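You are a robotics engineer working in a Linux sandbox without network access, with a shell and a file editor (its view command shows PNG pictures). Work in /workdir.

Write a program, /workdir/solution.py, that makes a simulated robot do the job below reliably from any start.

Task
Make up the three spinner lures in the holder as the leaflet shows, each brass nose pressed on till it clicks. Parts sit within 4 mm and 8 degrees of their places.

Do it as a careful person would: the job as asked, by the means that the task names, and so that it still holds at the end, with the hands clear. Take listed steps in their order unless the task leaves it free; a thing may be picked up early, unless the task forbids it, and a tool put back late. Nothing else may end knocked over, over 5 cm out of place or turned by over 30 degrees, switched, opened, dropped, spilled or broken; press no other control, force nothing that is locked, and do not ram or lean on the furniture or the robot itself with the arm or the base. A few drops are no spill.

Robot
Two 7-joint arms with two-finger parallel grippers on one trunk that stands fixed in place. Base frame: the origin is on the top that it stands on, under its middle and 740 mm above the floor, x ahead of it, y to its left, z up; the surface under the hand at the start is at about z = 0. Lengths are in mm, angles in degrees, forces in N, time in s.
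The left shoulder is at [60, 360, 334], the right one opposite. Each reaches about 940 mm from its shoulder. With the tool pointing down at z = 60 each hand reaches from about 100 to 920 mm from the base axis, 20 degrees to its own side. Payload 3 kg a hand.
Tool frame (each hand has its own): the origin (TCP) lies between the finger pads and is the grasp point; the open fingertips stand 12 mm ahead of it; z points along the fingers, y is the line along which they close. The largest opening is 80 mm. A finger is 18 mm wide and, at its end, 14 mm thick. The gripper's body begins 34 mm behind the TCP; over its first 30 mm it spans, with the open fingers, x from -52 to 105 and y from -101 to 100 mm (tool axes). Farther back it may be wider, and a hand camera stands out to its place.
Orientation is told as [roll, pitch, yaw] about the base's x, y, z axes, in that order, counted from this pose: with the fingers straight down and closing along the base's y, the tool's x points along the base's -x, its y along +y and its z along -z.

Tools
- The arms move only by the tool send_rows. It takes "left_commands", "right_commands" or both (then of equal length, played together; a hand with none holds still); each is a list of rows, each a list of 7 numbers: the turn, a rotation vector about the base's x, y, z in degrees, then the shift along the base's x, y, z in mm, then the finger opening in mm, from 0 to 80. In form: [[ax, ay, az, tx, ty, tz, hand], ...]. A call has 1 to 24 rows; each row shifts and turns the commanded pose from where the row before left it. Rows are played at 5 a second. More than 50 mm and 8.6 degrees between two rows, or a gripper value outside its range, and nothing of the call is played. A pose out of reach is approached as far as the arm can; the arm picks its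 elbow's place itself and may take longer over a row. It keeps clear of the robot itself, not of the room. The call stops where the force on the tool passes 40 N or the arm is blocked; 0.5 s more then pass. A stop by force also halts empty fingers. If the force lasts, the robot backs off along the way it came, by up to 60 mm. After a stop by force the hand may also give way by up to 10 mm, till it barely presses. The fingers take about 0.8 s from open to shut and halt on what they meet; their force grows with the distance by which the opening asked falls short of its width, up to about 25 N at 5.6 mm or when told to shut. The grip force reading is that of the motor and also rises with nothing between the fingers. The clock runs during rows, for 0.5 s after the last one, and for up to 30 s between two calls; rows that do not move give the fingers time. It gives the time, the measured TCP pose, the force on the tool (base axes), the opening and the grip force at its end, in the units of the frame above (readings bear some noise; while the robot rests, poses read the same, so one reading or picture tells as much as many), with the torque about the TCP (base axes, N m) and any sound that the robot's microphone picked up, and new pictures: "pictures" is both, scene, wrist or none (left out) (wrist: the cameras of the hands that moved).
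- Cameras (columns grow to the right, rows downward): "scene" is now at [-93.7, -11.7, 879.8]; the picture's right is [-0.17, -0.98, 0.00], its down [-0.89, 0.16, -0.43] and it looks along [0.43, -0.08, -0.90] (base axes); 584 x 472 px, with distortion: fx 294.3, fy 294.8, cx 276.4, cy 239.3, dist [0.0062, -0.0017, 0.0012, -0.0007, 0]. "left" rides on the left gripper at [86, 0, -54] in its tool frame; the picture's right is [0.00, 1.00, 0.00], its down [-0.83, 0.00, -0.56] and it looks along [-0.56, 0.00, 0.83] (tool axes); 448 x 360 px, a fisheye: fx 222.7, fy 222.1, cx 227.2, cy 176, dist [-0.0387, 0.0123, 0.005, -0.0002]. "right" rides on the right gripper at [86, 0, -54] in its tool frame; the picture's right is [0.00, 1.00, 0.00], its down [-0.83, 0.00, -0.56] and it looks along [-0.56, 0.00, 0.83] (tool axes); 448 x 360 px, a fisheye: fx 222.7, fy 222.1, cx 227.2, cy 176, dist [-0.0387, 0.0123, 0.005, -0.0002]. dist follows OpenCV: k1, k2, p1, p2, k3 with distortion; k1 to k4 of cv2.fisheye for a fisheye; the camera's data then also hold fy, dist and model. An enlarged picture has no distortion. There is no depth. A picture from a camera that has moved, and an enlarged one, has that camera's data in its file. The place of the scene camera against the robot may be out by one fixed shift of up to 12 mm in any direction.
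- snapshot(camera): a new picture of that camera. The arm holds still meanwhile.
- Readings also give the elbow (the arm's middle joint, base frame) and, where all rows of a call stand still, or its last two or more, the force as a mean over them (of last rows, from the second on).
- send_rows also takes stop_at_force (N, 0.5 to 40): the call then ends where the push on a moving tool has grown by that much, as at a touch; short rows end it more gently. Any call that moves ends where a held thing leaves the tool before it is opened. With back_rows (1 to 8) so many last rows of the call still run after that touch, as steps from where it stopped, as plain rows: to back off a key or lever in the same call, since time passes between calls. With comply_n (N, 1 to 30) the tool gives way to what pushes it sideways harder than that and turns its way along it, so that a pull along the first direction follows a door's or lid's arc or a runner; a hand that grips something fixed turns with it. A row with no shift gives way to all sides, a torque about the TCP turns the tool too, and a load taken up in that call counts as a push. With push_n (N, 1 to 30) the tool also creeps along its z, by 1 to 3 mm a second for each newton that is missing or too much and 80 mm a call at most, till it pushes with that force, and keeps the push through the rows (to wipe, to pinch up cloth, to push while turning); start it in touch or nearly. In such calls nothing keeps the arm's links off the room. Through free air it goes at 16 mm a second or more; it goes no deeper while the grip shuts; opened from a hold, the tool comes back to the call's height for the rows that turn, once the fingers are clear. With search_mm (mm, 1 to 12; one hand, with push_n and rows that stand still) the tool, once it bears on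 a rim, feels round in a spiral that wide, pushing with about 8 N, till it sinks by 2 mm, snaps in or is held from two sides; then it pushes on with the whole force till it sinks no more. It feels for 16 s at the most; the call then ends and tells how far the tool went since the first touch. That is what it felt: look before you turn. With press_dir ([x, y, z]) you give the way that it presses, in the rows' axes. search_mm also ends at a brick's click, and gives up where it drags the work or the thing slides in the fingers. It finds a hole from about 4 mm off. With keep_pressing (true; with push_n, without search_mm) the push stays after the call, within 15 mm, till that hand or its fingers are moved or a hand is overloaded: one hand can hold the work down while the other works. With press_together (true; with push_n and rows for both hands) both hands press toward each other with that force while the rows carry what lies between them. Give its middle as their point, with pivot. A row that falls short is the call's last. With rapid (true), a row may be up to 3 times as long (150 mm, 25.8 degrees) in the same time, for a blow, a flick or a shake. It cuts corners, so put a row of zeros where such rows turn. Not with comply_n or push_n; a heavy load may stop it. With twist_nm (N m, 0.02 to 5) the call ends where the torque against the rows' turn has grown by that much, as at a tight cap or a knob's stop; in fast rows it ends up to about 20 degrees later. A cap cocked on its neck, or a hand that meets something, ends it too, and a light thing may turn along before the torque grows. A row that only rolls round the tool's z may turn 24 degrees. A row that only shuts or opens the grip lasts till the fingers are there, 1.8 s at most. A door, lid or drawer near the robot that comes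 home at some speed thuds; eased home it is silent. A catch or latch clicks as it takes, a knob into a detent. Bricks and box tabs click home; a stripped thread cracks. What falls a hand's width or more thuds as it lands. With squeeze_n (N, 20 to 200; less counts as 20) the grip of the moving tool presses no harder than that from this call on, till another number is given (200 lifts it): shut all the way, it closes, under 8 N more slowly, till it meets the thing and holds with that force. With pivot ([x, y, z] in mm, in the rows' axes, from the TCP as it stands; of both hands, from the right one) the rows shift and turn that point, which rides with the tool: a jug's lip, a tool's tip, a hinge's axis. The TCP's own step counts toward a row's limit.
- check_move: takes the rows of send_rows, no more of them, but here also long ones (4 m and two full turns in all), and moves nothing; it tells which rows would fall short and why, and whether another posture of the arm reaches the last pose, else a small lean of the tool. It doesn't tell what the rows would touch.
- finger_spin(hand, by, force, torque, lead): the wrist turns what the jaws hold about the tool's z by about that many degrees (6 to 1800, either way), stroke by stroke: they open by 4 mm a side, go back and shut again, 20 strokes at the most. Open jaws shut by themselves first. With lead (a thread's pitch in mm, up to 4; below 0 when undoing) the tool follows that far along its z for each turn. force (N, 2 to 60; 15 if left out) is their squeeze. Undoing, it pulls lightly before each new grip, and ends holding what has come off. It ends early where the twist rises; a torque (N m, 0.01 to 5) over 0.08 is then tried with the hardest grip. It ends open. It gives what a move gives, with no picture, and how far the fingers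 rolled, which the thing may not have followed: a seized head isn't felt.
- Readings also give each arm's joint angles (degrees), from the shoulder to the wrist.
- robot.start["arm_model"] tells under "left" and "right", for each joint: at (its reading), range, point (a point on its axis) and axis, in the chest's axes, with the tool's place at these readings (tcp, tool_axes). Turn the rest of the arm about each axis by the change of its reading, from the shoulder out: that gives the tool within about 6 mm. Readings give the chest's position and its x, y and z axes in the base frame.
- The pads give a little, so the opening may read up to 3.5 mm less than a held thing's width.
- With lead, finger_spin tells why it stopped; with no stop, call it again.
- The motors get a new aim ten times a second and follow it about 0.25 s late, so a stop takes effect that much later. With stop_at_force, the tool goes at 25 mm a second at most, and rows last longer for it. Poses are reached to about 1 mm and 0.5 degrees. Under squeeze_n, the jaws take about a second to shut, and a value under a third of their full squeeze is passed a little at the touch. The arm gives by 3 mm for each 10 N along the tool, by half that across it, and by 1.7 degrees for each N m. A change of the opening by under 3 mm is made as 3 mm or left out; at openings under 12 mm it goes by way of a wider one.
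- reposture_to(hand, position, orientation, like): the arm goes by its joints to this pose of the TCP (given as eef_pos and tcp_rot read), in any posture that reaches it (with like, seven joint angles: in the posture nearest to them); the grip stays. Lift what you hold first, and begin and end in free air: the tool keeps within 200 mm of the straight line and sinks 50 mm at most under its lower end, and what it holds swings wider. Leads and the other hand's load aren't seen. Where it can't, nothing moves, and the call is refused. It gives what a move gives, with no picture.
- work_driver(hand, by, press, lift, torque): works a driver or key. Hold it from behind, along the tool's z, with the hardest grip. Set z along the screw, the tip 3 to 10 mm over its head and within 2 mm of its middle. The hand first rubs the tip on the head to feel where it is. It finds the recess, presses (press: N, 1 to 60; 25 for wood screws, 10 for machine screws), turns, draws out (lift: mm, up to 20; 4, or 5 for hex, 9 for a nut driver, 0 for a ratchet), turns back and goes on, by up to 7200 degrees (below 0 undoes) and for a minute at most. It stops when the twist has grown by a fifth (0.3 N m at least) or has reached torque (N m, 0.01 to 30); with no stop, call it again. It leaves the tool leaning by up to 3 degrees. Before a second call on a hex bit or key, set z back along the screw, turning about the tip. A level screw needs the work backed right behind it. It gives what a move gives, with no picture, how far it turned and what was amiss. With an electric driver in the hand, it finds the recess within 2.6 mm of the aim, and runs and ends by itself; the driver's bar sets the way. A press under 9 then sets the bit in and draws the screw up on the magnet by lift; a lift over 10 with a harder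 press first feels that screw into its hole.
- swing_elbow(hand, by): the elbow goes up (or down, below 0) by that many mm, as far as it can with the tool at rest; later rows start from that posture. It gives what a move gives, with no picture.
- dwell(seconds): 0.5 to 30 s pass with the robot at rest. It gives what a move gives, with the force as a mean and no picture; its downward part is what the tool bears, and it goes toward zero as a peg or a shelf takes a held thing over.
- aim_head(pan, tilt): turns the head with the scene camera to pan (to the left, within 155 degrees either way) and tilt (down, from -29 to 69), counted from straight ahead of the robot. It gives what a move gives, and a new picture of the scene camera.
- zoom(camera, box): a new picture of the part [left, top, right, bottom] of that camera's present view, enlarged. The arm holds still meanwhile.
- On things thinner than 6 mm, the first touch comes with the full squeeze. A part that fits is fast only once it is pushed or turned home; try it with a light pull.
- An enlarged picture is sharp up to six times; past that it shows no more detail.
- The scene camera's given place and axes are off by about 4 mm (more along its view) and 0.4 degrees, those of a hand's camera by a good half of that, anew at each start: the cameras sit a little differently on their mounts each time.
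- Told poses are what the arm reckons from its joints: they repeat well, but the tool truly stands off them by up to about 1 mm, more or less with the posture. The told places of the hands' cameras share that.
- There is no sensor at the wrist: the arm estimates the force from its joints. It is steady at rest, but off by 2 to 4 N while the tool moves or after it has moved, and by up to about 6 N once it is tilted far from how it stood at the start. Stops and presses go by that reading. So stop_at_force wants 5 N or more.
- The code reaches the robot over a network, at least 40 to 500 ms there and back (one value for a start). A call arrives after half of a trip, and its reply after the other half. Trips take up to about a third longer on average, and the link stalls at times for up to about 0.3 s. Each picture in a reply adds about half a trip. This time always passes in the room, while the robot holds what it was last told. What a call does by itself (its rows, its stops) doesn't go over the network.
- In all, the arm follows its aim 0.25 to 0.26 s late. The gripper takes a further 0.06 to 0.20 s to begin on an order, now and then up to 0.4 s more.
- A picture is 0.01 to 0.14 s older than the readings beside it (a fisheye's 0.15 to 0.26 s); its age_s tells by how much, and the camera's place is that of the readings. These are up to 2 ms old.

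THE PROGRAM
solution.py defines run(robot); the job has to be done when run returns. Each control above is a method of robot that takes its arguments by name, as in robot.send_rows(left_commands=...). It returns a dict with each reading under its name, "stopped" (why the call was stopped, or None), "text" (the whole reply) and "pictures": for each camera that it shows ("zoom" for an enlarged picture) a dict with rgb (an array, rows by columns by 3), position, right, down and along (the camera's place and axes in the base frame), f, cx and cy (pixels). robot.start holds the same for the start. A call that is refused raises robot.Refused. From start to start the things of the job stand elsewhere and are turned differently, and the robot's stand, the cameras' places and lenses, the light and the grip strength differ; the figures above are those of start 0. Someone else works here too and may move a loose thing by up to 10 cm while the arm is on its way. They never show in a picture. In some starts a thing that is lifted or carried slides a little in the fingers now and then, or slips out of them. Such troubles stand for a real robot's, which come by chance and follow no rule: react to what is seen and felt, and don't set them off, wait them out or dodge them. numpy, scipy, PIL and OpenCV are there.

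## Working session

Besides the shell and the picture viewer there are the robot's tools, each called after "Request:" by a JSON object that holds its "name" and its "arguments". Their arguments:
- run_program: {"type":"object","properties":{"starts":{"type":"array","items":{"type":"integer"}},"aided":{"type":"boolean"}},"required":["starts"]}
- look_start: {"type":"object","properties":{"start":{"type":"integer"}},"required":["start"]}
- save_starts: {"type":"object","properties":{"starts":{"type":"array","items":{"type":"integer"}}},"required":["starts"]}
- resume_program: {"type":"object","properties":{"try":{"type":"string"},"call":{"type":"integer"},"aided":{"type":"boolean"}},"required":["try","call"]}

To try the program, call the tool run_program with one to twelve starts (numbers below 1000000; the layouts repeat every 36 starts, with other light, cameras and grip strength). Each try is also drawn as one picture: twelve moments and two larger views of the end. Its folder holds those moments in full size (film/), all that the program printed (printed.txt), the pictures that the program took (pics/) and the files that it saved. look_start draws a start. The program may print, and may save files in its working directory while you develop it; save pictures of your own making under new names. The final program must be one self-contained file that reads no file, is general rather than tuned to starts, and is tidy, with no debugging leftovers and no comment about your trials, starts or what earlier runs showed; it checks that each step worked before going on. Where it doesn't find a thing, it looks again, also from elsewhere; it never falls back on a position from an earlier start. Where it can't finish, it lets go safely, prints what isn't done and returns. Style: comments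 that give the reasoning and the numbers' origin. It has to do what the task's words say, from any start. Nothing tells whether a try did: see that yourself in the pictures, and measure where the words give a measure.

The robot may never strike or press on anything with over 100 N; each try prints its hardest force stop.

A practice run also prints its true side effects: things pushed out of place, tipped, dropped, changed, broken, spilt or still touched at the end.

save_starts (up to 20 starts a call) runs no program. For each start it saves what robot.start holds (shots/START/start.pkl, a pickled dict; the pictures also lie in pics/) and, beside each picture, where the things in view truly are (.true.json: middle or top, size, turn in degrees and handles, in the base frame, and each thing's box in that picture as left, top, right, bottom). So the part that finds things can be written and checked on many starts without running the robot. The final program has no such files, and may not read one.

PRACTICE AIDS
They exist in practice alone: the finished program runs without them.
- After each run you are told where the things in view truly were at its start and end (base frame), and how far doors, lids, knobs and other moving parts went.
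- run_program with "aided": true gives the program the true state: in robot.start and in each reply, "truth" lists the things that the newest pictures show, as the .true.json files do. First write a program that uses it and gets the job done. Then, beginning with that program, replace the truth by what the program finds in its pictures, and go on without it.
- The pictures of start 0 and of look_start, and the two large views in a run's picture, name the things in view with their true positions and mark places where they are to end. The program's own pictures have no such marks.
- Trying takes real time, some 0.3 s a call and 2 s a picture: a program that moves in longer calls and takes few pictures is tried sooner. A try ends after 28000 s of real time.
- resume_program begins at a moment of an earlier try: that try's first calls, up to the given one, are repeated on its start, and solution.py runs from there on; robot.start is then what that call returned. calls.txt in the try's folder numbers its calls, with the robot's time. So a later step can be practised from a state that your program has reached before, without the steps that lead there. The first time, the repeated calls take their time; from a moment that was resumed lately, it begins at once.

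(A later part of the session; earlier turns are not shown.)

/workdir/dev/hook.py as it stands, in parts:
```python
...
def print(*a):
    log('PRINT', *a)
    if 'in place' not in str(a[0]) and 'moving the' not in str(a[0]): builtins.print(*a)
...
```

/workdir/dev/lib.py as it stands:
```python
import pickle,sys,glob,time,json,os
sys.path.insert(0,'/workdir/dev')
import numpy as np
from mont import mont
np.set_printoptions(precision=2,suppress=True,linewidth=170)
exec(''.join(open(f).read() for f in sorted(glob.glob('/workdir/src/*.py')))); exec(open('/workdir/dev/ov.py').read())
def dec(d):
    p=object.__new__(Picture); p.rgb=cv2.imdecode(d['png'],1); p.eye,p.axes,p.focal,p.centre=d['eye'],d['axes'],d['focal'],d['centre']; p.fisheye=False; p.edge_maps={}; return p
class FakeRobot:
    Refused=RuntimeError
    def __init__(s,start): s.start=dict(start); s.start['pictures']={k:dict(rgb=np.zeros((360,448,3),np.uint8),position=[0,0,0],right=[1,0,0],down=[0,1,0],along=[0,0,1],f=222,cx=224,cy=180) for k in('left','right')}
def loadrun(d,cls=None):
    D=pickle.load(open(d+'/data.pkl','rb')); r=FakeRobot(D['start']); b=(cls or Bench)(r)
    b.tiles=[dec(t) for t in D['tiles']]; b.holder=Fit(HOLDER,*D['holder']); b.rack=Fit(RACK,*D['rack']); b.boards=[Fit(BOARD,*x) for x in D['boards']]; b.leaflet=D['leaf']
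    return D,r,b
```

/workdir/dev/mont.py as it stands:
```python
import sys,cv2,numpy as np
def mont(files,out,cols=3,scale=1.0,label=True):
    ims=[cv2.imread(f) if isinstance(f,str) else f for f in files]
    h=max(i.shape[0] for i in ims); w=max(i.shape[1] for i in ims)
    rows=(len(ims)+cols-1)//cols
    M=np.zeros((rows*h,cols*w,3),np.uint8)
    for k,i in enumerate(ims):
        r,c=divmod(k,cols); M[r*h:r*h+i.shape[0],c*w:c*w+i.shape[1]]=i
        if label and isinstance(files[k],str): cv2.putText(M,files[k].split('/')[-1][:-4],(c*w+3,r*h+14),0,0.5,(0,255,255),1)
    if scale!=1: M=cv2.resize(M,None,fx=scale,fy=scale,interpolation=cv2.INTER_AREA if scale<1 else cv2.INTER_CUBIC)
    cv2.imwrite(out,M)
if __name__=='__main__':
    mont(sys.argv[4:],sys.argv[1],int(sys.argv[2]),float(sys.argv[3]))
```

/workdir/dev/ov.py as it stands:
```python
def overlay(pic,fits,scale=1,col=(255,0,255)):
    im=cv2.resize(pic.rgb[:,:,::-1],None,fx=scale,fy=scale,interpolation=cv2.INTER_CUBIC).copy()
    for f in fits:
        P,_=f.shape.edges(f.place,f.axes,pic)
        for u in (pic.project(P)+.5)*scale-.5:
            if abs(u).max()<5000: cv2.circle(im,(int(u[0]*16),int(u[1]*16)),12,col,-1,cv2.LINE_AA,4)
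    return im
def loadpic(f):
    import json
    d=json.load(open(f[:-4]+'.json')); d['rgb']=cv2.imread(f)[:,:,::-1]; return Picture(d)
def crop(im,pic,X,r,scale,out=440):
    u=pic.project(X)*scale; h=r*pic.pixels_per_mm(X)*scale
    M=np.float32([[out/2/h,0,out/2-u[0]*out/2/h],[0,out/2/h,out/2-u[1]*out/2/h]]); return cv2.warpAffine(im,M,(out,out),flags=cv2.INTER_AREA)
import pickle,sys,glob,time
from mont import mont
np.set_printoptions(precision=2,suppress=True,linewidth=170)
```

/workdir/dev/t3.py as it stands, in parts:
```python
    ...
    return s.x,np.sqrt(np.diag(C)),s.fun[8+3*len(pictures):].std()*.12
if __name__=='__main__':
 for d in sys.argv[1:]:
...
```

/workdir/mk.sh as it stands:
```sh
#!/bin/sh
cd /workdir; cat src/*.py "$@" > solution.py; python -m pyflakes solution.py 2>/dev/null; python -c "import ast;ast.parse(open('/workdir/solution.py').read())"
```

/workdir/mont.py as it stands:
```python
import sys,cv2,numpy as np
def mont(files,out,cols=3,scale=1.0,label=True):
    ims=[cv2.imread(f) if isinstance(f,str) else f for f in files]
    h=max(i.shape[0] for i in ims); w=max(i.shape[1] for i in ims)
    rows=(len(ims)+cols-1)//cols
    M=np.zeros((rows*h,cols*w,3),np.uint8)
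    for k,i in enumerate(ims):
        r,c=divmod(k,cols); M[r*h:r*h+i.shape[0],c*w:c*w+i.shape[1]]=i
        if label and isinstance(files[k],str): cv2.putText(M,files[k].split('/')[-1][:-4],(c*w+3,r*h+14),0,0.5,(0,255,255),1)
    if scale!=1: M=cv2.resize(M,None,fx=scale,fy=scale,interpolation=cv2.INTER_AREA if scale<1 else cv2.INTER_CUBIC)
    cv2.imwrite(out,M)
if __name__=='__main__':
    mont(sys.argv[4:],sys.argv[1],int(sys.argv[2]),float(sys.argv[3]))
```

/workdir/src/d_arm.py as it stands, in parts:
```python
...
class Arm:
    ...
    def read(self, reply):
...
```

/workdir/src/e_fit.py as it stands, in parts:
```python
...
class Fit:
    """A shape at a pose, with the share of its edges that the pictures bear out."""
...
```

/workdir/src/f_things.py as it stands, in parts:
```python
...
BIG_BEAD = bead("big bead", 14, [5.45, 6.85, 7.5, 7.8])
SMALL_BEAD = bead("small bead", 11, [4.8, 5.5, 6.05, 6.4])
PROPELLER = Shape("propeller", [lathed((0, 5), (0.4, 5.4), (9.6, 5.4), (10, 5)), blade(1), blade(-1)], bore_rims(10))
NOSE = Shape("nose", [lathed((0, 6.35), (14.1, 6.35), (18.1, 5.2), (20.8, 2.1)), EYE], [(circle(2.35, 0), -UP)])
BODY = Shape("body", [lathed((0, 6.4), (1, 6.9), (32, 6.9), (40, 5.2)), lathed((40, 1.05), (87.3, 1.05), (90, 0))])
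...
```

```bash
cd /workdir; cut -c1-260 runs/019_start144/log.txt | head -70
```

```text
[36 56s] calibrated right 6 [-2.7   1.48 -1.77 -0.14 -0.05 -0.05] [ 345.92 -218.28    0.  ] 2s
[55 93s] calibrated left 6 [ 1.13 -0.48 -3.72 -0.14 -0.09 -0.08] [ 345.71 -219.53    0.  ] 2s
[55 93s] head [-2.92  9.48  0.06 -0.39 -0.12 -0.02] 1 rack [ 416.11 -117.54   -0.  ] boards [array([214.65, -17.9 ,  -0.  ]), array([ 547.33, -350.35,   -0.  ])]
[55 93s] lures [(np.int64(0), array([ 303.27, -177.12,   24.  ])), (np.int64(1), array([ 345.71, -219.53,   24.  ])), (np.int64(2), array([ 388.16, -261.94,   24.  ]))]
[60 103s]    up share 0.84
[60 103s]  inspect left nw [210. 325.] green body share 0.84 at [378.47 -81.52   4.  ] tilt 0.0 yaw -0 | ('green lure body', array([-1.53, -0.52,  0.  ]), 0) 1s
[65 110s]    up share 0.86
[65 110s]  inspect left nw [211. 377.] blue body share 0.86 at [ 416.16 -117.78    4.  ] tilt 0.0 yaw -0 | ('blue lure body', array([-0.84,  0.22,  0.  ]), 0) 1s
[70 117s]    up share 0.9
[70 117s]  inspect left nw [212. 429.] yellow body share 0.90 at [ 453.88 -153.96    4.  ] tilt 0.0 yaw 0 | ('yellow lure body', array([-0.12,  0.04,  0.  ]), 0) 1s
[77 127s]  inspect left nw [-16.  81.] yellow small bead share 0.94 at [ 47.31 -69.41   0.  ] tilt 0.0 yaw -0 | ('small yellow bead', array([ 0.31, -0.41, -0.5 ]), 0) 5s
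[82 137s]  inspect left nw [ 23. 122.] orange big bead share 0.94 at [102.13 -70.6    0.  ] tilt 0.0 yaw -0 | ('big orange bead', array([-0.87, -0.6 ,  0.  ]), 0) 4s
[87 148s]  inspect left nw [ 11. 190.] brass nose share 0.81 at [ 135.26 -122.17    6.35] tilt 90.0 yaw -124 | ('brass nose', array([-0.55,  0.41, -0.65]), 90) 5s
[92 159s]  inspect left nw [251. 193.] gold propeller share 0.85 at [314.87  40.31   0.  ] tilt 0.0 yaw -148 | ('gold propeller', array([-0.13, -0.69,  0.  ]), 0) 5s
[99 173s]  inspect left nw [ 41. 244.] pink big bead share 0.94 at [ 201.59 -142.54    0.  ] tilt 0.0 yaw -90 | ('big pink bead', array([-0.41,  0.46,  0.  ]), 0) 6s
[105 186s]  inspect left nw [ 36. 472.] gold propeller share 0.80 at [ 360.26 -307.3     0.  ] tilt 0.0 yaw 105 | ('gold propeller', array([-0.74, -0.3 ,  0.  ]), 0) 5s
[110 196s]  inspect left nw [122. 492.] silver propeller share 0.74 at [ 440.4 -252.1    0. ] tilt 0.0 yaw 64 | ('silver propeller', array([-0.6, -0.1,  0. ]), 0) 5s
[115 208s]  inspect left nw [179. 494.] white small bead share 0.95 at [ 475.99 -222.37    0.  ] tilt 0.0 yaw -0 | ('small white bead', array([-1.01, -0.37, -0.5 ]), 0) 5s
[122 223s]  inspect left nw [287. 509.] brass nose share 0.81 at [ 557.16 -162.97    6.35] tilt 90.0 yaw 123 | ('brass nose', array([-0.52, -0.75, -0.65]), 90) 5s
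[130 240s]  inspect left nw [291. 560.] red big bead share 0.87 at [ 601.08 -190.47    0.  ] tilt 0.0 yaw 1 | ('big red bead', array([-0.92, -0.47,  0.  ]), 0) 5s
[140 262s]  inspect right nw [192. 792.] brass nose share 0.81 at [ 708.13 -425.78    6.35] tilt 90.0 yaw -91 | ('brass nose', array([-0.29,  1.54, -0.65]), 90) 6s
[149 283s]  inspect left nw [249. 250.] black small bead share 0.80 at [358.57  -0.35   0.  ] tilt 0.0 yaw -2 | ('small black bead', array([-0.43,  0.65, -0.5 ]), 0) 6s
[149 283s] head [-1.17  9.95  2.91 -0.35 -0.28  0.05] 13 rack [ 416.69 -117.3    -0.  ] boards [array([215.54, -17.88,  -0.  ]), array([ 547.56, -349.58,   -0.  ])]
[149 283s] PRINT moving the silver propeller away from the holder
[158 310s]  inspect right nw [133. 490.] silver propeller share 0.77 at [ 440.94 -250.84    0.  ] tilt 0.0 yaw 63 | ('silver propeller', array([-0.06,  1.16,  0.  ]), 0) 2s
[158 310s]  pick propeller 16.8 right cost 37 room 7.1 yaw 63 tilt 12 at [ 442.73 -247.26   15.11] q [ 17.  15.   0. 149. -20.  26. -27.]
[168 330s]   gap 10.2 held [-0.    0.02 15.24]
[168 330s] Traceback (most recent call last):
  File "solution.py", line 1856, in run
    try: _run(Spy(robot))
         ~~~~^^^^^^^^^^^^
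  File "solution.py", line 1789, in run
    job.do()
    ~~~~~~^^
  File "solution.py", line 1782, in do
    trouble = self.attempt(self.advance, shape, lure, attempt) or trouble
              ~~~~~~~~~~~~^^^^^^^^^^^^^^^^^^^^^^^^^^^^^^^^^^^^
  File "solution.py", line 1763, in attempt
    action(*arguments)
    ~~~~~~^^^^^^^^^^^^
  File "solution.py", line 1739, in advance
    self.clear_holder()
    ~~~~~~~~~~~~~~~~~^^
  File "solution.py", line 1723, in clear_holder
    self.shift(part, grip)
    ~~~~~~~~~~^^^^^^^^^^^^
  File "solution.py", line 1713, in shift
    self.put_down()
    ~~~~~~~~~~~~~^^
  File "solution.py", line 1558, in put_down
    onward = grips(far, Fit(grip.held.shape, spot, np.eye(3)), self.obstacles_later(far, grip.held), rough=False)
  File "solution.py", line 1361, in grips
    for rank, (point, yaws, width) in enumerate(holds(part) if rough else holds(part)[:part.tilt < 1]):
                                                                          ~~~~~~~~~~~^^^^^^^^^^^^^^^^
TypeError: slice indices must be integers or None or have an __index__ method

[168 330s] cpu 89
```

```bash
cd /workdir; sed -i 's/holds(part)\[:part.tilt < 1\]/holds(part)[:int(part.tilt < 1)]/' src/j_plan.py; ./mk.sh dev/hook.py
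```

```text
(no output)
```

Request:
{"name": "run_program", "arguments": {"starts": [144], "aided": true}}

```text
start 144: the program ran to its end; ended at 4913 s after 2686 calls; force stops 0; side effects: none; picture: runs/020_start144/film.png
truly, at the start (base frame, mm): yellow lure body middle [454.0, -154.0, 49.0], turned -44.0 degrees; big red bead middle [602.0, -190.0, 7.0], turned 43.0 degrees; gold propeller middle [315.0, 41.0, 5.0], turned 32.0 degrees; small black bead middle [359.0, -1.0, 6.0], turned 41.0 degrees; green lure body middle [380.0, -81.0, 49.0], turned -44.0 degrees; silver propeller middle [441.0, -252.0, 5.0], turned -116.0 degrees; small white bead middle [477.0, -222.0, 6.0], turned 151.0 degrees; blue lure body middle [417.0, -118.0, 49.0], turned -44.0 degrees; big pink bead middle [202.0, -143.0, 7.0], turned -101.0 degrees; gold propeller middle [361.0, -307.0, 5.0], turned 105.0 degrees; brass nose middle [569.0, -155.0, 7.0], turned 32.0 degrees; brass nose middle [147.0, -130.0, 7.0], turned -33.0 degrees; brass nose middle [695.0, -427.0, 7.0], turned 179.0 degrees; leaflet middle [640.0, -13.0, 133.0], turned -45.0 degrees; bead board middle [548.0, -350.0, 9.0], turned -45.0 degrees; lure body rack middle [417.0, -118.0, 9.0], turned -44.0 degrees
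truly, at the end (base frame, mm): yellow lure body middle [304.0, -177.0, 51.0], turned -60.0 degrees; big red bead middle [304.0, -177.0, 53.0], turned 148.0 degrees; green lure body middle [398.0, -72.0, 48.0], turned -66.0 degrees; silver propeller middle [523.0, -184.0, 5.0], turned -149.0 degrees; small white bead middle [477.0, -222.0, 6.0], turned 151.0 degrees; blue lure body middle [422.0, -121.0, 48.0], turned -63.0 degrees; gold propeller middle [361.0, -307.0, 5.0], turned 105.0 degrees; brass nose middle [295.0, 98.0, 6.0], turned 118.0 degrees; brass nose middle [147.0, -130.0, 7.0], turned -33.0 degrees; brass nose middle [695.0, -427.0, 7.0], turned 179.0 degrees
 green body is nowhere to be seen
no clear way for the right arm
no clear way for the left arm
no clear way for the left arm
no clear way for the left arm
no clear way for the left arm
no clear way for the right arm
the green body is nowhere to be seen
the blue body is no longer where it was
no clear way for the right arm
no clear way for the right arm
no clear way for the right arm
no clear way for the left arm
no clear way for the left arm
no clear way for the left arm
the blue body is nowhere to be seen
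no clear way for the left arm
no clear way for the right arm
no clear way for the right arm
no clear way for the right arm
no clear way for the right arm
no clear way for the left arm
the blue body is nowhere to be seen
the left arm fell short
no clear way for the left arm
no clear way for the left arm
no clear way for the left arm
no clear way for the right arm
no clear way for the right arm
no clear way for the right arm
the blue body is nowhere to be seen
the left arm fell short
no clear way for the left arm
no clear way for the right arm
no clear way for the left arm
no clear way for the left arm
no clear way for the left arm
no clear way for the right arm
the blue body is nowhere to be seen
no clear way for the right arm
no clear way for the left arm
no clear way for the right arm
no clear way for the right arm
no clear way for the left arm
no clear way for the left arm
the blue body is nowhere to be seen
no clear way for the left arm
no clear way for the right arm
no clear way for the right arm
no clear way for the left arm
no clear way for the right arm
no clear way for the left arm
the blue body is nowhere to be seen
no clear way for the left arm
no clear way for the right arm
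no clear way for the left arm
no clear way for the right arm
no clear way for the left arm
no clear way for the right arm
the blue body is nowhere to be seen
no clear way for the left arm
no clear way for the right arm
no clear way for the left arm
no clear way for the right arm
no clear way for the left arm
no clear way for the left arm
the blue body is nowhere to be seen
no clear way for the right arm
no clear way for the right arm
no clear way for the left arm
no clear way for the left arm
no clear way for the right arm
no clear way for the left arm
the blue body is nowhere to be seen
The yellow lure is not done: its nose could not be fitted.
The green lure is not done: the green body is nowhere to be seen.
The blue lure is not done: the blue body is nowhere to be seen.
```

```bash
cd /workdir; cut -c1-230 runs/020_start144/log.txt | tail -n +23 | head -150
```

```text
[149 268s] head [ 0.03 10.13  3.27 -0.34 -0.35  0.09] 13 rack [ 416.9  -117.32   -0.  ] boards [array([215.72, -17.9 ,  -0.  ]), array([ 547.68, -349.52,   -0.  ])]
[149 268s] PRINT moving the silver propeller away from the holder
[158 291s]  inspect right nw [133. 490.] silver propeller share 0.75 at [ 440.62 -250.97    0.  ] tilt 0.0 yaw 64 | ('silver propeller', array([-0.38,  1.03,  0.  ]), 0) 2s
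[158 291s]  pick propeller 16.8 right cost 38 room 6.6 yaw 64 tilt 12 at [ 442.4  -247.39   15.11] q [ 16.  15.   0. 149. -20.  26. -27.]
[168 312s]   gap 10.2 held [ 1.18  0.   15.79]
[173 323s]   let go at [ 527.6 -181.5   15.8] F [ 0.7  0.4 -1.5] gap 10.2 tilt 12 part [ 523.8  -183.74    0.59] tilt 0
[180 332s]  inspect right nw [240. 500.] silver propeller share 0.82 at [ 522.51 -182.93    0.  ] tilt 0.0 yaw -150 | ('silver propeller', array([-0.49,  1.07,  0.  ]), 0) 2s
[180 332s]  choose True (14.1, 'left cost 7 room 15.0 yaw -210 tilt 0 at [ 453.92 -154.11   72.  ] q [  53.   34.   -0.  105.    0.   42. -157.]') 1s
[190 352s]    up share 0.88
[190 352s]  inspect left nw [212. 430.] yellow body share 0.88 at [ 453.71 -153.97    4.  ] tilt 0.0 yaw -0 | ('yellow lure body', array([-0.29,  0.03,  0.  ]), 0) 1s
[190 352s]  choose True (14.1, 'left cost 7 room 15.0 yaw -210 tilt 0 at [ 453.71 -153.97   72.  ] q [  53.   34.   -0.  105.    0.   41. -157.]') 1s
[190 352s]  pick body 14.1 left cost 7 room 15.0 yaw -210 tilt 0 at [ 453.71 -153.97   72.  ] q [  53.   34.   -0.  105.    0.   41. -157.]
[198 368s]   gap 1.4 held [-0.24  0.03 68.  ]
[203 373s]   entry [ 0.18 -0.25  0.  ] left [  67.   28.    0.  117.   -0.   36. -157.] tilt 0
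[205 375s]   in hand yellow body share 0.82 at [ 301.38 -176.47   37.38] tilt 3.8 yaw -15 | ('yellow lure body', array([ 0.24, -1.8 ,  1.28]), 0) moved [-0.01  0.66 -1.44] gap 1.4 fitted
[210 386s]    stopped: stopped in row 7 (left hand): the force on the tool changed by as much as was asked; the c [('left', [301.6, -174.3, 74.0], [0.6, 1.2, 1.0])]
[210 386s]   let go at [ 301.6 -174.3   74. ] F [0.6 1.2 1. ] gap 1.4 tilt 4 part [ 302.6  -176.79    7.51] tilt 0
[216 393s]    upright None
[221 400s]    upright yellow body share 0.75 at [ 303.84 -177.05    6.02] tilt 0.2 yaw -15 | ('yellow lure body', array([-1.3 , -0.02,  0.02]), 0)
[221 400s] PRINT yellow lure: yellow body in place
[221 400s]  choose True (14.1, 'left cost 7 room 15.0 yaw -210 tilt 0 at [378.87 -81.72  72.  ] q [  54.   20.   -0.  128.    0.   32. -156.]') 1s
[226 408s]    up share None
[226 408s]  inspect left nw [210. 326.] None 1s
[226 408s] PRINT the green body is no longer where it was
[235 429s]    upright None
[235 429s] SURVEY
[252 451s]    up share None
[252 451s]  inspect left nw [211. 326.] None 1s
[257 459s]    up share None
[257 459s]  inspect left nw [213. 430.] None 2s
[262 468s]  inspect left nw [225. 494.] silver propeller share 0.83 at [ 522.31 -184.43    0.  ] tilt 0.0 yaw 30 | ('silver propeller', array([-0.69, -0.43,  0.  ]), 0) 5s
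[267 478s]  inspect left nw [197. 542.] brass nose share 0.62 at [ 522.19 -245.1     6.35] tilt 90.0 yaw 46 | ('brass nose', array([-37.21, -99.48,  -0.65]), 90) 5s
[272 490s]  inspect left nw [153. 540.] None 7s
[282 513s]  inspect right nw [114. 540.] None 7s
[287 526s]  inspect right nw [104. 540.] None 7s
[287 526s] SWEEP
[287 526s] PRINT no clear way for the right arm
[290 539s] PRINT no clear way for the left arm
[290 539s] PRINT no clear way for the left arm
[291 540s] PRINT no clear way for the right arm
[292 542s] PRINT no clear way for the left arm
[293 544s] PRINT no clear way for the right arm
[353 646s]  inspect left nw [224. 494.] silver propeller share 0.86 at [ 522.8  -184.03    0.  ] tilt 0.0 yaw 30 | ('silver propeller', array([-0.2 , -0.03,  0.  ]), 0) 7s
[361 662s]  inspect left nw [246. 319.] None 7s
[370 683s]  inspect right nw [189. 728.] brass nose share 0.63 at [ 650.69 -366.64   10.97] tilt 109.3 yaw 58 | ('brass nose', array([-50.76,  49.45,  -0.46]), 90) 7s
[370 683s] PRINT the green body is nowhere to be seen
[377 702s]    upright None
[377 702s] SURVEY
[395 729s]    up share None
[395 729s]  inspect right nw [211. 326.] None 2s
[402 740s]    up share None
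[402 740s]  inspect right nw [213. 430.] None 2s
[412 759s]  inspect left nw [225. 494.] silver propeller share 0.82 at [ 521.51 -184.13    0.  ] tilt 0.0 yaw 30 | ('silver propeller', array([-1.49, -0.13,  0.  ]), 0) 7s
[420 779s]  inspect right nw [-240.  779.] None 2s
[420 779s] SWEEP
[421 784s] PRINT no clear way for the left arm
[421 784s] PRINT no clear way for the left arm
[422 785s] PRINT no clear way for the right arm
[423 786s] PRINT no clear way for the left arm
[424 788s] PRINT no clear way for the right arm
[425 789s] PRINT no clear way for the left arm
[479 880s]  inspect right nw [224. 494.] silver propeller share 0.83 at [ 522.63 -184.06    0.  ] tilt 0.0 yaw 30 | ('silver propeller', array([-0.37, -0.06,  0.  ]), 0) 6s
[484 892s]  inspect right nw [177. 728.] None 5s
[484 892s] PRINT the green body is nowhere to be seen
[494 916s]    upright None
[494 916s] SURVEY
[513 943s]    up share None
[513 943s]  inspect right nw [211. 326.] None 2s
[518 951s]    up share None
[518 951s]  inspect right nw [213. 430.] None 2s
[523 959s]  inspect right nw [225. 494.] silver propeller share 0.79 at [ 523.01 -183.14    0.  ] tilt 0.0 yaw 29 | ('silver propeller', array([0.01, 0.86, 0.  ]), 0) 7s
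[523 959s] SWEEP
[523 959s] PRINT no clear way for the right arm
[523 959s] PRINT no clear way for the right arm
[526 974s] PRINT no clear way for the left arm
[526 974s] PRINT no clear way for the left arm
[526 974s] PRINT no clear way for the left arm
[527 976s] PRINT no clear way for the right arm
[587 1080s]  inspect left nw [224. 494.] silver propeller share 0.74 at [ 521.39 -184.14    0.  ] tilt 0.0 yaw 30 | ('silver propeller', array([-1.61, -0.14,  0.  ]), 0) 7s
[587 1080s] PRINT the green body is nowhere to be seen
[593 1095s]    upright None
[593 1095s] SURVEY
[612 1121s]    up share None
[612 1121s]  inspect left nw [211. 326.] None 1s
[619 1131s]    up share None
[619 1131s]  inspect left nw [213. 430.] None 1s
[624 1140s]  inspect left nw [225. 494.] silver propeller share 0.82 at [ 521.8  -184.26    0.  ] tilt 0.0 yaw 30 | ('silver propeller', array([-1.2 , -0.26,  0.  ]), 0) 6s
[624 1140s] SWEEP
[624 1140s] PRINT no clear way for the left arm
[627 1151s] PRINT no clear way for the right arm
[627 1151s] PRINT no clear way for the right arm
[627 1151s] PRINT no clear way for the right arm
[628 1154s] PRINT no clear way for the left arm
[628 1154s] PRINT no clear way for the left arm
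[689 1255s]  inspect left nw [224. 494.] silver propeller share 0.95 at [ 523.14 -184.05    0.  ] tilt 0.0 yaw 29 | ('silver propeller', array([ 0.14, -0.05,  0.  ]), 0) 5s
[689 1255s] PRINT the green body is nowhere to be seen
[695 1268s]    upright None
[695 1268s] SURVEY
[713 1291s]    up share None
[713 1291s]  inspect left nw [211. 326.] None 1s
[721 1301s]    up share None
[721 1301s]  inspect left nw [213. 430.] None 1s
[726 1309s]  inspect left nw [225. 494.] silver propeller share 0.83 at [ 522.67 -184.08    0.  ] tilt 0.0 yaw 30 | ('silver propeller', array([-0.33, -0.08,  0.  ]), 0) 5s
[733 1323s]  inspect left nw [ 83. 540.] brass nose share 0.67 at [ 442.57 -324.99    6.35] tilt 90.0 yaw 45 | ('brass nose', array([-116.93, -179.47,   -0.65]), 90) 6s
[733 1323s] SWEEP
[737 1336s] PRINT no clear way for the right arm
[738 1338s] PRINT no clear way for the left arm
[738 1338s] PRINT no clear way for the left arm
[739 1339s] PRINT no clear way for the right arm
[739 1339s] PRINT no clear way for the right arm
[739 1339s] PRINT no clear way for the right arm
[796 1441s]  inspect left nw [120. 454.] None 10s
[801 1459s]  inspect left nw [120. 408.] None 9s
[801 1459s] PRINT the green body is nowhere to be seen
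[807 1476s]    upright None
[807 1476s] SURVEY
[826 1504s]    up share None
[826 1504s]  inspect left nw [211. 326.] None 2s
[836 1522s]    up share None
[836 1522s]  inspect right nw [213. 430.] None 2s
[843 1534s]  inspect right nw [225. 494.] silver propeller share 0.79 at [ 522.93 -182.52    0.  ] tilt 0.0 yaw -149 | ('silver propeller', array([-0.07,  1.48,  0.  ]), 0) 9s
[843 1534s] SWEEP
[846 1549s] PRINT no clear way for the left arm
[846 1549s] PRINT no clear way for the left arm
[847 1550s] PRINT no clear way for the right arm
[848 1553s] PRINT no clear way for the left arm
[848 1553s] PRINT no clear way for the left arm
[849 1554s] PRINT no clear way for the right arm
[905 1647s]  inspect right nw [227. 494.] silver propeller share 0.78 at [ 522.85 -183.11    0.  ] tilt 0.0 yaw 30 | ('silver propeller', array([-0.15,  0.89,  0.  ]), 0) 9s
[910 1663s]  inspect right nw [ 77. 588.] None 7s
[910 1663s] PRINT the green body is nowhere to be seen
[920 1687s]    upright None
[920 1687s] SURVEY
[938 1711s]    up share None
[938 1711s]  inspect left nw [211. 326.] None 2s
[943 1719s]    up share None
[943 1719s]  inspect left nw [213. 430.] None 1s
[953 1740s]  inspect right nw [225. 494.] silver propeller share 0.80 at [ 522.7  -183.33    0.  ] tilt 0.0 yaw 30 | ('silver propeller', array([-0.3 ,  0.67,  0.  ]), 0) 6s
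[953 1740s] SWEEP
[953 1740s] PRINT no clear way for the right arm
[956 1753s] PRINT no clear way for the left arm
[957 1755s] PRINT no clear way for the right arm
[958 1756s] PRINT no clear way for the left arm
[959 1757s] PRINT no clear way for the right arm
[960 1758s] PRINT no clear way for the left arm
[1019 1857s]  inspect right nw [227. 494.] silver propeller share 0.80 at [ 523.12 -183.18    0.  ] tilt 0.0 yaw 29 | ('silver propeller', array([0.12, 0.82, 0.  ]), 0) 6s
[1026 1876s]  inspect right nw [206. 712.] None 8s
[1026 1876s] PRINT the green body is nowhere to be seen
[1036 1901s]    upright None
[1036 1901s] SURVEY
```

```bash
cd /workdir; sed -n 186,228p runs/020_start144/calls.txt | tr '\n' ';'; ls runs/020_start144/pics | sed -n 45,75p | tr '\n' ' '; cat > dev/sv.py <<'E'
exec(open('/workdir/dev/lib.py').read())
SH={s.name:s for s in (BODY,BIG_BEAD,SMALL_BEAD,PROPELLER,NOSE)}
def load(d): return pickle.load(open(d+'/save.pkl','rb'))
def fit_of(e): return e['fit'] and Fit(SH[e['fit'][0]],e['fit'][1],e['fit'][2],e['fit'][3])
if __name__=='__main__':
    S=load(sys.argv[1]); lo,hi=int(sys.argv[2]),int(sys.argv[3]); kinds=sys.argv[4].split(',') if len(sys.argv)>4 else None
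    ims=[]
    for e in S:
        if lo<=e['n']<=hi and (not kinds or e['kind'] in kinds):
            for p in e['pics']:
                p=dec(p); f=fit_of(e); im=overlay(p,[f] if f else []); cv2.putText(im,'%d %s'%(e['n'],e['kind']),(4,18),0,.6,(0,255,255),2); ims.append(im)
    mont(ims[:20],'/workdir/v/m.png',5 if len(ims)>8 else 4,.7 if len(ims)>8 else .85)
E
rm -f v/m.png; python dev/sv.py runs/020_start144 189 258
```

```text
186 348.5 s reposture_to;187 349.9 s send_rows;188 350.3 s zoom;189 352.1 s send_rows;190 352.4 s zoom;191 354.4 s reposture_to;192 356.0 s send_rows;193 358.6 s send_rows;194 360.9 s send_rows;195 362.3 s send_rows;196 363.7 s send_rows;197 365.3 s send_rows;198 367.6 s send_rows;199 369.1 s reposture_to;200 370.6 s send_rows;201 370.9 s zoom;202 372.7 s send_rows;203 373.0 s zoom;204 374.7 s send_rows;205 375.1 s zoom;206 377.2 s send_rows;207 378.7 s send_rows;208 380.1 s send_rows;209 383.5 s send_rows;210 385.8 s send_rows;211 387.5 s send_rows;212 389.3 s send_rows;213 390.7 s send_rows;214 391.0 s zoom;215 392.8 s send_rows;216 393.2 s zoom;217 396.0 s reposture_to;218 397.4 s send_rows;219 397.7 s zoom;220 399.5 s send_rows;221 399.8 s zoom;222 404.8 s reposture_to;223 406.2 s send_rows;224 406.5 s zoom;225 408.3 s send_rows;226 408.6 s zoom;227 411.2 s send_rows;228 417.1 s reposture_to;066_zoom.json 066_zoom.png 069_zoom.json 069_zoom.png 073_zoom.json 073_zoom.png 075_zoom.json 075_zoom.png 079_zoom.json 079_zoom.png 081_zoom.json 081_zoom.png 085_zoom.json 085_zoom.png 087_zoom.json 087_zoom.png 093_zoom.json 093_zoom.png 096_zoom.json 096_zoom.png 1001_zoom.json 1001_zoom.png 1004_zoom.json 1004_zoom.png 1006_zoom.json 1006_zoom.png 100_zoom.json 100_zoom.png 1014_zoom.json 1014_zoom.png 1016_zoom.json 
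```

View /workdir/v/m.png

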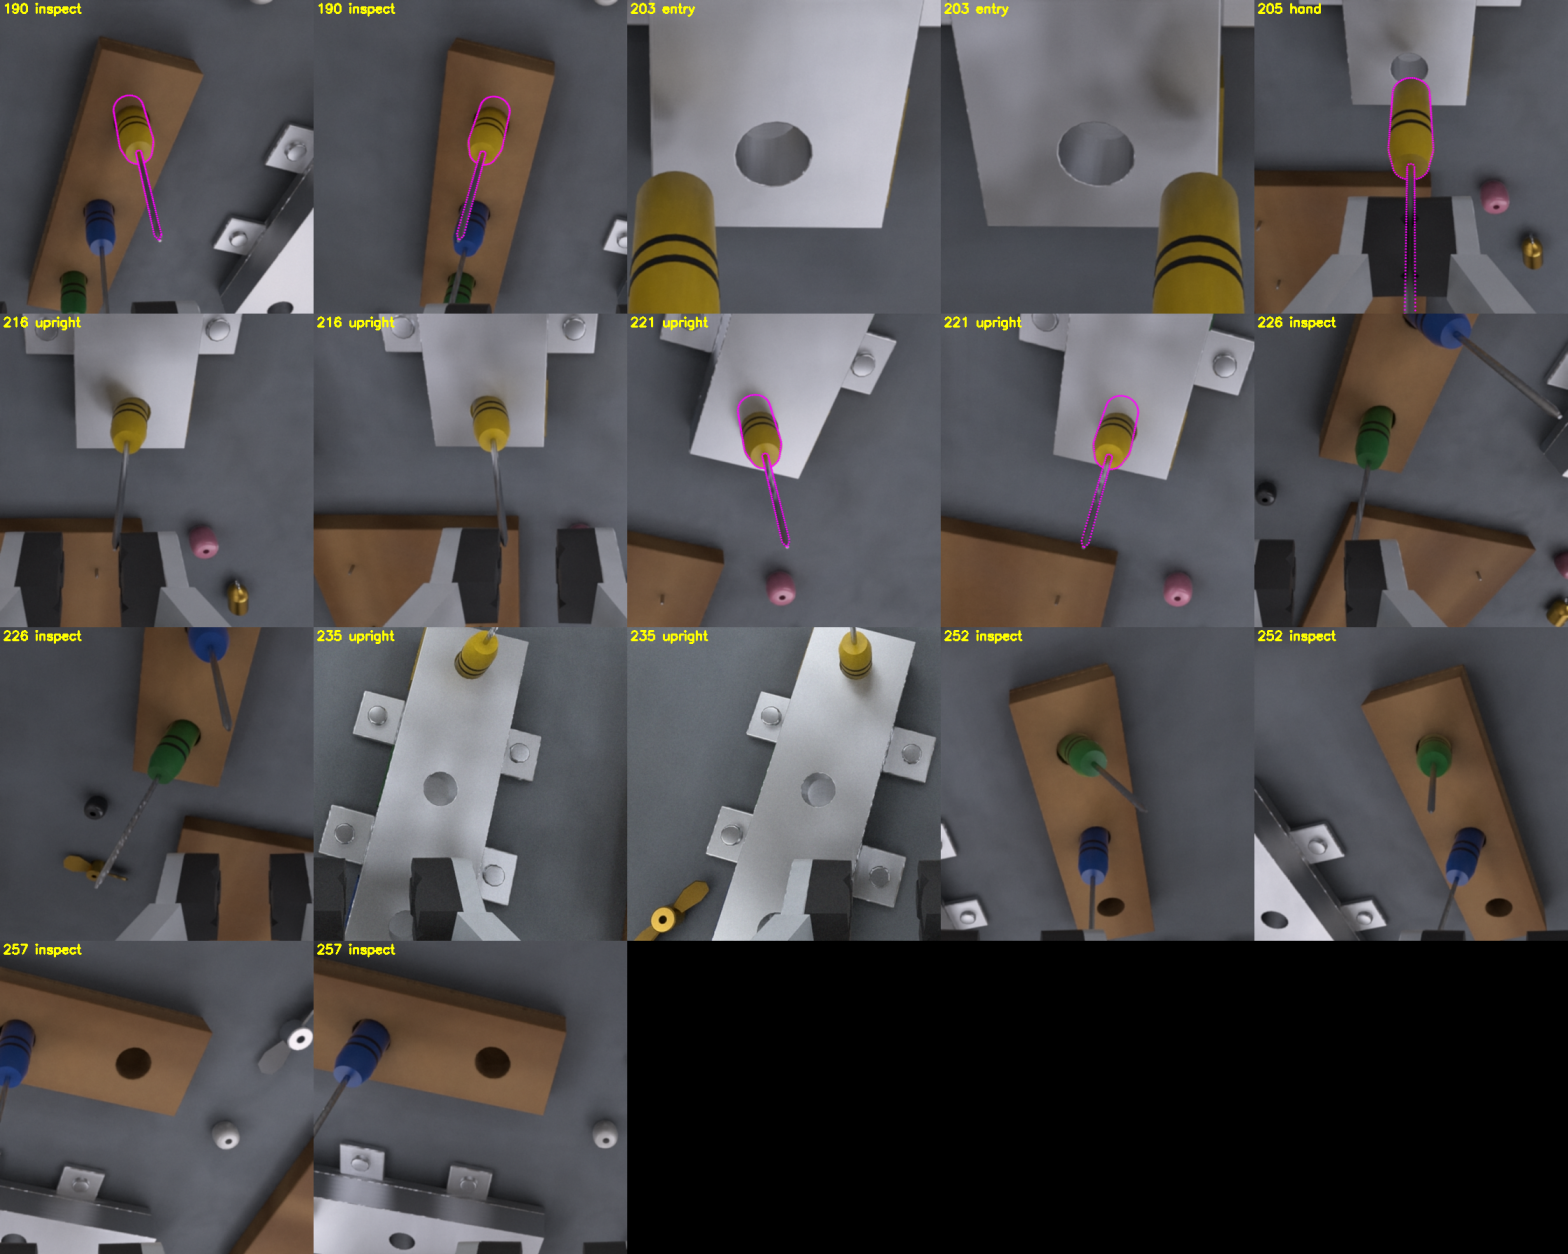

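```bash
cd /workdir; cat > dev/t12.py <<'E'
exec(open('dev/sv.py').read().split("if __name__")[0])
S=load('runs/020_start144')
for e in S:
    if 55<e['n']<420 and e['kind']!='upright':
        print(e['n'],e['kind'],[(t['name'][:6],t['centre'],t['tilt']) for t in e['truth'] if 'body' in t['name']])
E
python dev/t12.py | cut -c1-250 | sed -n '1,3p;14,34p'; tail -32 runs/020_start144/log.txt | cut -c1-220
```

```text
60 inspect [('yellow', [454.0, -154.0, 49.0], 0), ('green ', [380.0, -81.0, 49.0], 0), ('blue l', [417.0, -118.0, 49.0], 0), ('lure b', [417.0, -118.0, 9.0], 0)]
65 inspect [('yellow', [454.0, -154.0, 49.0], 0), ('green ', [380.0, -81.0, 49.0], 0), ('blue l', [417.0, -118.0, 49.0], 0), ('lure b', [417.0, -118.0, 9.0], 0)]
70 inspect [('yellow', [454.0, -154.0, 49.0], 0), ('green ', [380.0, -81.0, 49.0], 0), ('blue l', [417.0, -118.0, 49.0], 0), ('lure b', [417.0, -118.0, 9.0], 0)]
140 inspect [('yellow', [454.0, -154.0, 49.0], 0), ('green ', [380.0, -81.0, 49.0], 0), ('blue l', [417.0, -118.0, 49.0], 0), ('lure b', [417.0, -118.0, 9.0], 0)]
149 inspect [('yellow', [454.0, -154.0, 49.0], 0), ('green ', [380.0, -81.0, 49.0], 0), ('blue l', [417.0, -118.0, 49.0], 0), ('lure b', [417.0, -118.0, 9.0], 0)]
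158 inspect [('yellow', [454.0, -154.0, 49.0], 0), ('green ', [380.0, -81.0, 49.0], 0), ('blue l', [417.0, -118.0, 49.0], 0), ('lure b', [417.0, -118.0, 9.0], 0)]
180 inspect [('yellow', [454.0, -154.0, 49.0], 0), ('green ', [380.0, -81.0, 49.0], 0), ('blue l', [417.0, -118.0, 49.0], 0), ('lure b', [417.0, -118.0, 9.0], 0)]
190 inspect [('yellow', [454.0, -154.0, 49.0], 0), ('green ', [380.0, -81.0, 49.0], 0), ('blue l', [417.0, -118.0, 49.0], 0), ('lure b', [417.0, -118.0, 9.0], 0)]
203 entry [('yellow', [289.0, -191.0, 81.0], 0), ('green ', [380.0, -81.0, 49.0], 0), ('blue l', [417.0, -118.0, 49.0], 0), ('lure b', [417.0, -118.0, 9.0], 0)]
205 hand [('yellow', [303.0, -177.0, 81.0], 0), ('green ', [380.0, -81.0, 49.0], 0), ('blue l', [417.0, -118.0, 49.0], 0), ('lure b', [417.0, -118.0, 9.0], 0)]
226 inspect [('yellow', [305.0, -177.0, 51.0], 0), ('green ', [379.0, -72.0, 48.0], 15), ('blue l', [413.0, -122.0, 49.0], 10), ('lure b', [417.0, -117.0, 9.0], 0)]
252 inspect [('yellow', [305.0, -177.0, 51.0], 0), ('green ', [379.0, -72.0, 48.0], 15), ('blue l', [413.0, -122.0, 49.0], 10), ('lure b', [417.0, -117.0, 9.0], 0)]
257 inspect [('yellow', [305.0, -177.0, 51.0], 0), ('green ', [379.0, -72.0, 48.0], 15), ('blue l', [413.0, -122.0, 49.0], 10), ('lure b', [417.0, -117.0, 9.0], 0)]
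262 inspect [('yellow', [305.0, -177.0, 51.0], 0), ('green ', [379.0, -72.0, 48.0], 15), ('blue l', [413.0, -122.0, 49.0], 10), ('lure b', [417.0, -117.0, 9.0], 0)]
267 inspect [('yellow', [305.0, -177.0, 51.0], 0), ('green ', [379.0, -72.0, 48.0], 15), ('blue l', [413.0, -122.0, 49.0], 10), ('lure b', [417.0, -117.0, 9.0], 0)]
272 inspect [('yellow', [305.0, -177.0, 51.0], 0), ('green ', [379.0, -72.0, 48.0], 15), ('blue l', [413.0, -122.0, 49.0], 10), ('lure b', [417.0, -117.0, 9.0], 0)]
282 inspect [('yellow', [305.0, -177.0, 51.0], 0), ('green ', [379.0, -72.0, 48.0], 15), ('blue l', [413.0, -122.0, 49.0], 10), ('lure b', [417.0, -117.0, 9.0], 0)]
287 inspect [('yellow', [305.0, -177.0, 51.0], 0), ('green ', [379.0, -72.0, 48.0], 15), ('blue l', [413.0, -122.0, 49.0], 10), ('lure b', [417.0, -117.0, 9.0], 0)]
353 inspect [('yellow', [305.0, -177.0, 51.0], 0), ('green ', [379.0, -72.0, 48.0], 15), ('blue l', [413.0, -122.0, 49.0], 10), ('lure b', [417.0, -117.0, 9.0], 0)]
361 inspect [('yellow', [305.0, -177.0, 51.0], 0), ('green ', [379.0, -72.0, 48.0], 15), ('blue l', [413.0, -122.0, 49.0], 10), ('lure b', [417.0, -117.0, 9.0], 0)]
370 inspect [('yellow', [305.0, -177.0, 51.0], 0), ('green ', [379.0, -72.0, 48.0], 15), ('blue l', [413.0, -122.0, 49.0], 10), ('lure b', [417.0, -117.0, 9.0], 0)]
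395 inspect [('yellow', [305.0, -177.0, 51.0], 0), ('green ', [379.0, -72.0, 48.0], 15), ('blue l', [413.0, -122.0, 49.0], 10), ('lure b', [417.0, -117.0, 9.0], 0)]
402 inspect [('yellow', [305.0, -177.0, 51.0], 0), ('green ', [379.0, -72.0, 48.0], 15), ('blue l', [413.0, -122.0, 49.0], 10), ('lure b', [417.0, -117.0, 9.0], 0)]
412 inspect [('yellow', [305.0, -177.0, 51.0], 0), ('green ', [379.0, -72.0, 48.0], 15), ('blue l', [413.0, -122.0, 49.0], 10), ('lure b', [417.0, -117.0, 9.0], 0)]
[2570 4659s]  choose False (24.7, 'left cost 17 room 15.0 yaw -150 tilt -24 at [295.91  98.87  16.12] q [  44.   11.   -0.  155.   49.   31. -153.]') 1s
[2576 4672s]  inspect left nw [280. 140.] brass nose share 0.85 at [305.36 104.45   6.35] tilt 90.0 yaw 120 | ('brass nose', array([-1.28, -0.23,  0.35]), 89) 2s
[2576 4672s]  choose False (24.7, 'left cost 17 room 15.0 yaw -150 tilt -24 at [295.39  98.73  16.12] q [  44.   11.   -0.  155.   50.   31. -153.]') 0s
[2576 4672s]  pick nose 24.7 left cost 17 room 15.0 yaw -150 tilt -24 at [295.39  98.73  16.12] q [  44.   11.   -0.  155.   50.   31. -153.]
[2586 4691s]   gap 11.8 held [13.89 -0.    5.02]
[2589 4704s]   let go at [297.3  98.6  16.9] F [3.4 0.1 1.4] gap 11.8 tilt -24 part [306.55 103.85   6.65] tilt 90
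[2599 4722s]  inspect left nw [280. 141.] brass nose share 0.81 at [307.05 104.35   6.34] tilt 90.0 yaw -61 | ('brass nose', array([-0.64, -0.25,  0.34]), 89) 3s
[2599 4722s]  choose False (24.7, 'left cost 16 room 15.0 yaw -151 tilt -24 at [297.03  98.7   16.12] q [  44.   11.   -0.  155.   49.   31. -153.]') 1s
[2605 4734s]  inspect left nw [281. 141.] brass nose share 0.83 at [306.97 103.92   6.35] tilt 90.0 yaw 119 | ('brass nose', array([-0.8 , -0.55,  0.35]), 89) 2s
[2605 4734s]  choose False (24.7, 'left cost 16 room 15.0 yaw -151 tilt -24 at [296.89  98.38  16.12] q [  44.   11.   -0.  154.   48.   31. -153.]') 1s
[2605 4734s]  pick nose 24.7 left cost 16 room 15.0 yaw -151 tilt -24 at [296.89  98.38  16.12] q [  44.   11.   -0.  154.   48.   31. -153.]
[2613 4752s]   gap 11.8 held [14.43  0.    4.12]
[2616 4765s]   let go at [295.9  97.7  16.6] F [2.5 0.4 0.2] gap 11.8 tilt -24 part [305.85 103.44   6.95] tilt 90
[2626 4782s]  inspect left nw [279. 140.] brass nose share 0.79 at [306.38 103.54   6.35] tilt 90.0 yaw -58 | ('brass nose', array([-0.03, -0.53,  0.35]), 90) 3s
[2626 4782s]  choose False (24.7, 'left cost 17 room 15.0 yaw -148 tilt -24 at [296.6   97.49  16.12] q [  44.   11.   -0.  155.   51.   31. -152.]') 1s
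[2632 4795s]  inspect left nw [280. 141.] brass nose share 0.85 at [306.26 103.32   6.34] tilt 90.0 yaw 120 | ('brass nose', array([-0.32, -0.48,  0.34]), 90) 2s
[2632 4795s]  choose False (24.7, 'left cost 17 room 15.0 yaw -150 tilt -24 at [296.34  97.49  16.12] q [  44.   11.   -0.  155.   50.   31. -152.]') 0s
[2632 4795s]  pick nose 24.7 left cost 17 room 15.0 yaw -150 tilt -24 at [296.34  97.49  16.12] q [  44.   11.   -0.  155.   50.   31. -152.]
[2642 4815s]   gap 11.8 held [13.96  0.03  3.7 ]
[2645 4827s]   let go at [296.3  98.   16. ] F [0.4 0.7 0. ] gap 11.8 tilt -24 part [306.06 103.59   6.94] tilt 90
[2655 4845s]  inspect left nw [280. 140.] brass nose share 0.81 at [306.91 103.43   6.34] tilt 90.0 yaw -60 | ('brass nose', array([-0.75, -0.22,  0.34]), 90) 3s
[2655 4845s]  choose False (24.7, 'left cost 16 room 15.0 yaw -150 tilt -24 at [296.92  97.73  16.12] q [  44.   11.   -0.  154.   49.   31. -152.]') 1s
[2661 4858s]  inspect left nw [280. 141.] brass nose share 0.84 at [306.78 103.58   6.34] tilt 90.0 yaw 120 | ('brass nose', array([-0.87, -0.08,  0.34]), 90) 2s
[2661 4858s]  choose False (24.7, 'left cost 16 room 15.0 yaw -150 tilt -24 at [296.8   97.88  16.12] q [  44.   11.   -0.  155.   49.   31. -152.]') 1s
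[2661 4858s]  pick nose 24.7 left cost 16 room 15.0 yaw -150 tilt -24 at [296.8   97.88  16.12] q [  44.   11.   -0.  155.   49.   31. -152.]
[2671 4878s]   gap 11.8 held [14.66  0.04  4.02]
[2674 4890s]   let go at [295.6  98.1  16.5] F [ 0.8  0.9 -0.2] gap 11.8 tilt -24 part [305.79 103.95   6.85] tilt 90
[2684 4908s]  inspect left nw [280. 140.] brass nose share 0.81 at [306.03 104.13   6.35] tilt 90.0 yaw -60 | ('brass nose', array([-0.62, -0.53,  0.35]), 89) 3s
[2686 4913s] PRINT The yellow lure is not done: its nose could not be fitted.
[2686 4913s] PRINT The green lure is not done: the green body is nowhere to be seen.
[2686 4913s] PRINT The blue lure is not done: the blue body is nowhere to be seen.
[2686 4913s] cpu 829
```

```bash
cd /workdir; cat > dev/t12.py <<'E'
exec(open('dev/sv.py').read().split("if __name__")[0])
S=load('runs/020_start144')
for e in S:
    if 200<e['n']<230:
        print(e['n'],e['kind'],[(t['name'][:6],t['centre'],t['tilt']) for t in e['truth'] if 'body' in t['name']], [ (p['eye'],p['axes'][:,2],p['axes'][:,0]) for p in e['pics']])
E
python dev/t12.py | cut -c1-450; ls runs/020_start144/ runs/020_start144/film; ls runs/020_start144/pics | grep -E '^2[0-2][0-9]_' | tr '\n' ' '; cat runs/020_start144/pics/224_zoom.json
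```

```text
203 entry [('yellow', [289.0, -191.0, 81.0], 0), ('green ', [380.0, -81.0, 49.0], 0), ('blue l', [417.0, -118.0, 49.0], 0), ('lure b', [417.0, -118.0, 9.0], 0)] [(array([ 378.44, -226.36,  160.48]), array([-0.4 ,  0.4 , -0.82]), array([-0.7 , -0.71, -0.01])), (array([ 350.44, -254.46,  160.38]), array([-0.4 ,  0.4 , -0.82]), array([-0.7 , -0.71, -0.01]))]
205 hand [('yellow', [303.0, -177.0, 81.0], 0), ('green ', [380.0, -81.0, 49.0], 0), ('blue l', [417.0, -118.0, 49.0], 0), ('lure b', [417.0, -118.0, 9.0], 0)] [(array([ 364.24, -240.56,  160.68]), array([-0.4 ,  0.4 , -0.82]), array([-0.7 , -0.71, -0.01]))]
216 upright [('yellow', [301.0, -181.0, 51.0], 8), ('green ', [380.0, -81.0, 49.0], 0), ('blue l', [417.0, -118.0, 49.0], 0), ('lure b', [417.0, -118.0, 9.0], 0)] [(array([ 373.04, -221.7 ,  166.86]), array([-0.37,  0.36, -0.86]), array([-0.7 , -0.71,  0.01])), (array([ 349.15, -247.11,  165.95]), array([-0.37,  0.36, -0.86]), array([-0.7 , -0.72,  0.  ]))]
221 upright [('yellow', [305.0, -177.0, 51.0], 0), ('green ', [380.0, -81.0, 49.0], 0), ('blue l', [417.0, -118.0, 49.0], 0), ('lure b', [417.0, -118.0, 9.0], 0)] [(array([ 391.77, -198.35,  197.88]), array([-0.49,  0.28, -0.83]), array([-0.5 , -0.87, -0.  ])), (array([ 364.17, -246.55,  198.08]), array([-0.49,  0.28, -0.83]), array([-0.5 , -0.87, -0.  ]))]
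226 inspect [('yellow', [305.0, -177.0, 51.0], 0), ('green ', [379.0, -72.0, 48.0], 15), ('blue l', [413.0, -122.0, 49.0], 10), ('lure b', [417.0, -117.0, 9.0], 0)] [(array([ 467.47, -102.85,  160.98]), array([-0.49,  0.28, -0.82]), array([-0.5 , -0.87, -0.  ])), (array([ 439.77, -151.25,  160.88]), array([-0.49,  0.28, -0.82]), array([-0.5 , -0.87, -0.  ]))]
runs/020_start144/:
calls.txt
film
film.png
log.txt
pics
printed.txt
save.pkl
solution.py

runs/020_start144/film:
00_0s.png
01_100s.png
02_408s.png
03_709s.png
04_1226s.png
05_1783s.png
06_2303s.png
07_2705s.png
08_3306s.png
09_3693s.png
10_4544s.png
11_4913s.png
213_zoom.json 213_zoom.png 215_zoom.json 215_zoom.png 224_zoom.json 224_zoom.png 226_zoom.json 226_zoom.png {"position": [541.5, -173.7, 187.4], "right": [-0.4967, -0.8679, -0.0017], "down": [-0.717, 0.4092, 0.5644], "along": [-0.489, 0.2816, -0.8256], "f": 623.6, "cx": 103.1, "cy": 254.3, "age_s": 0.183}
```

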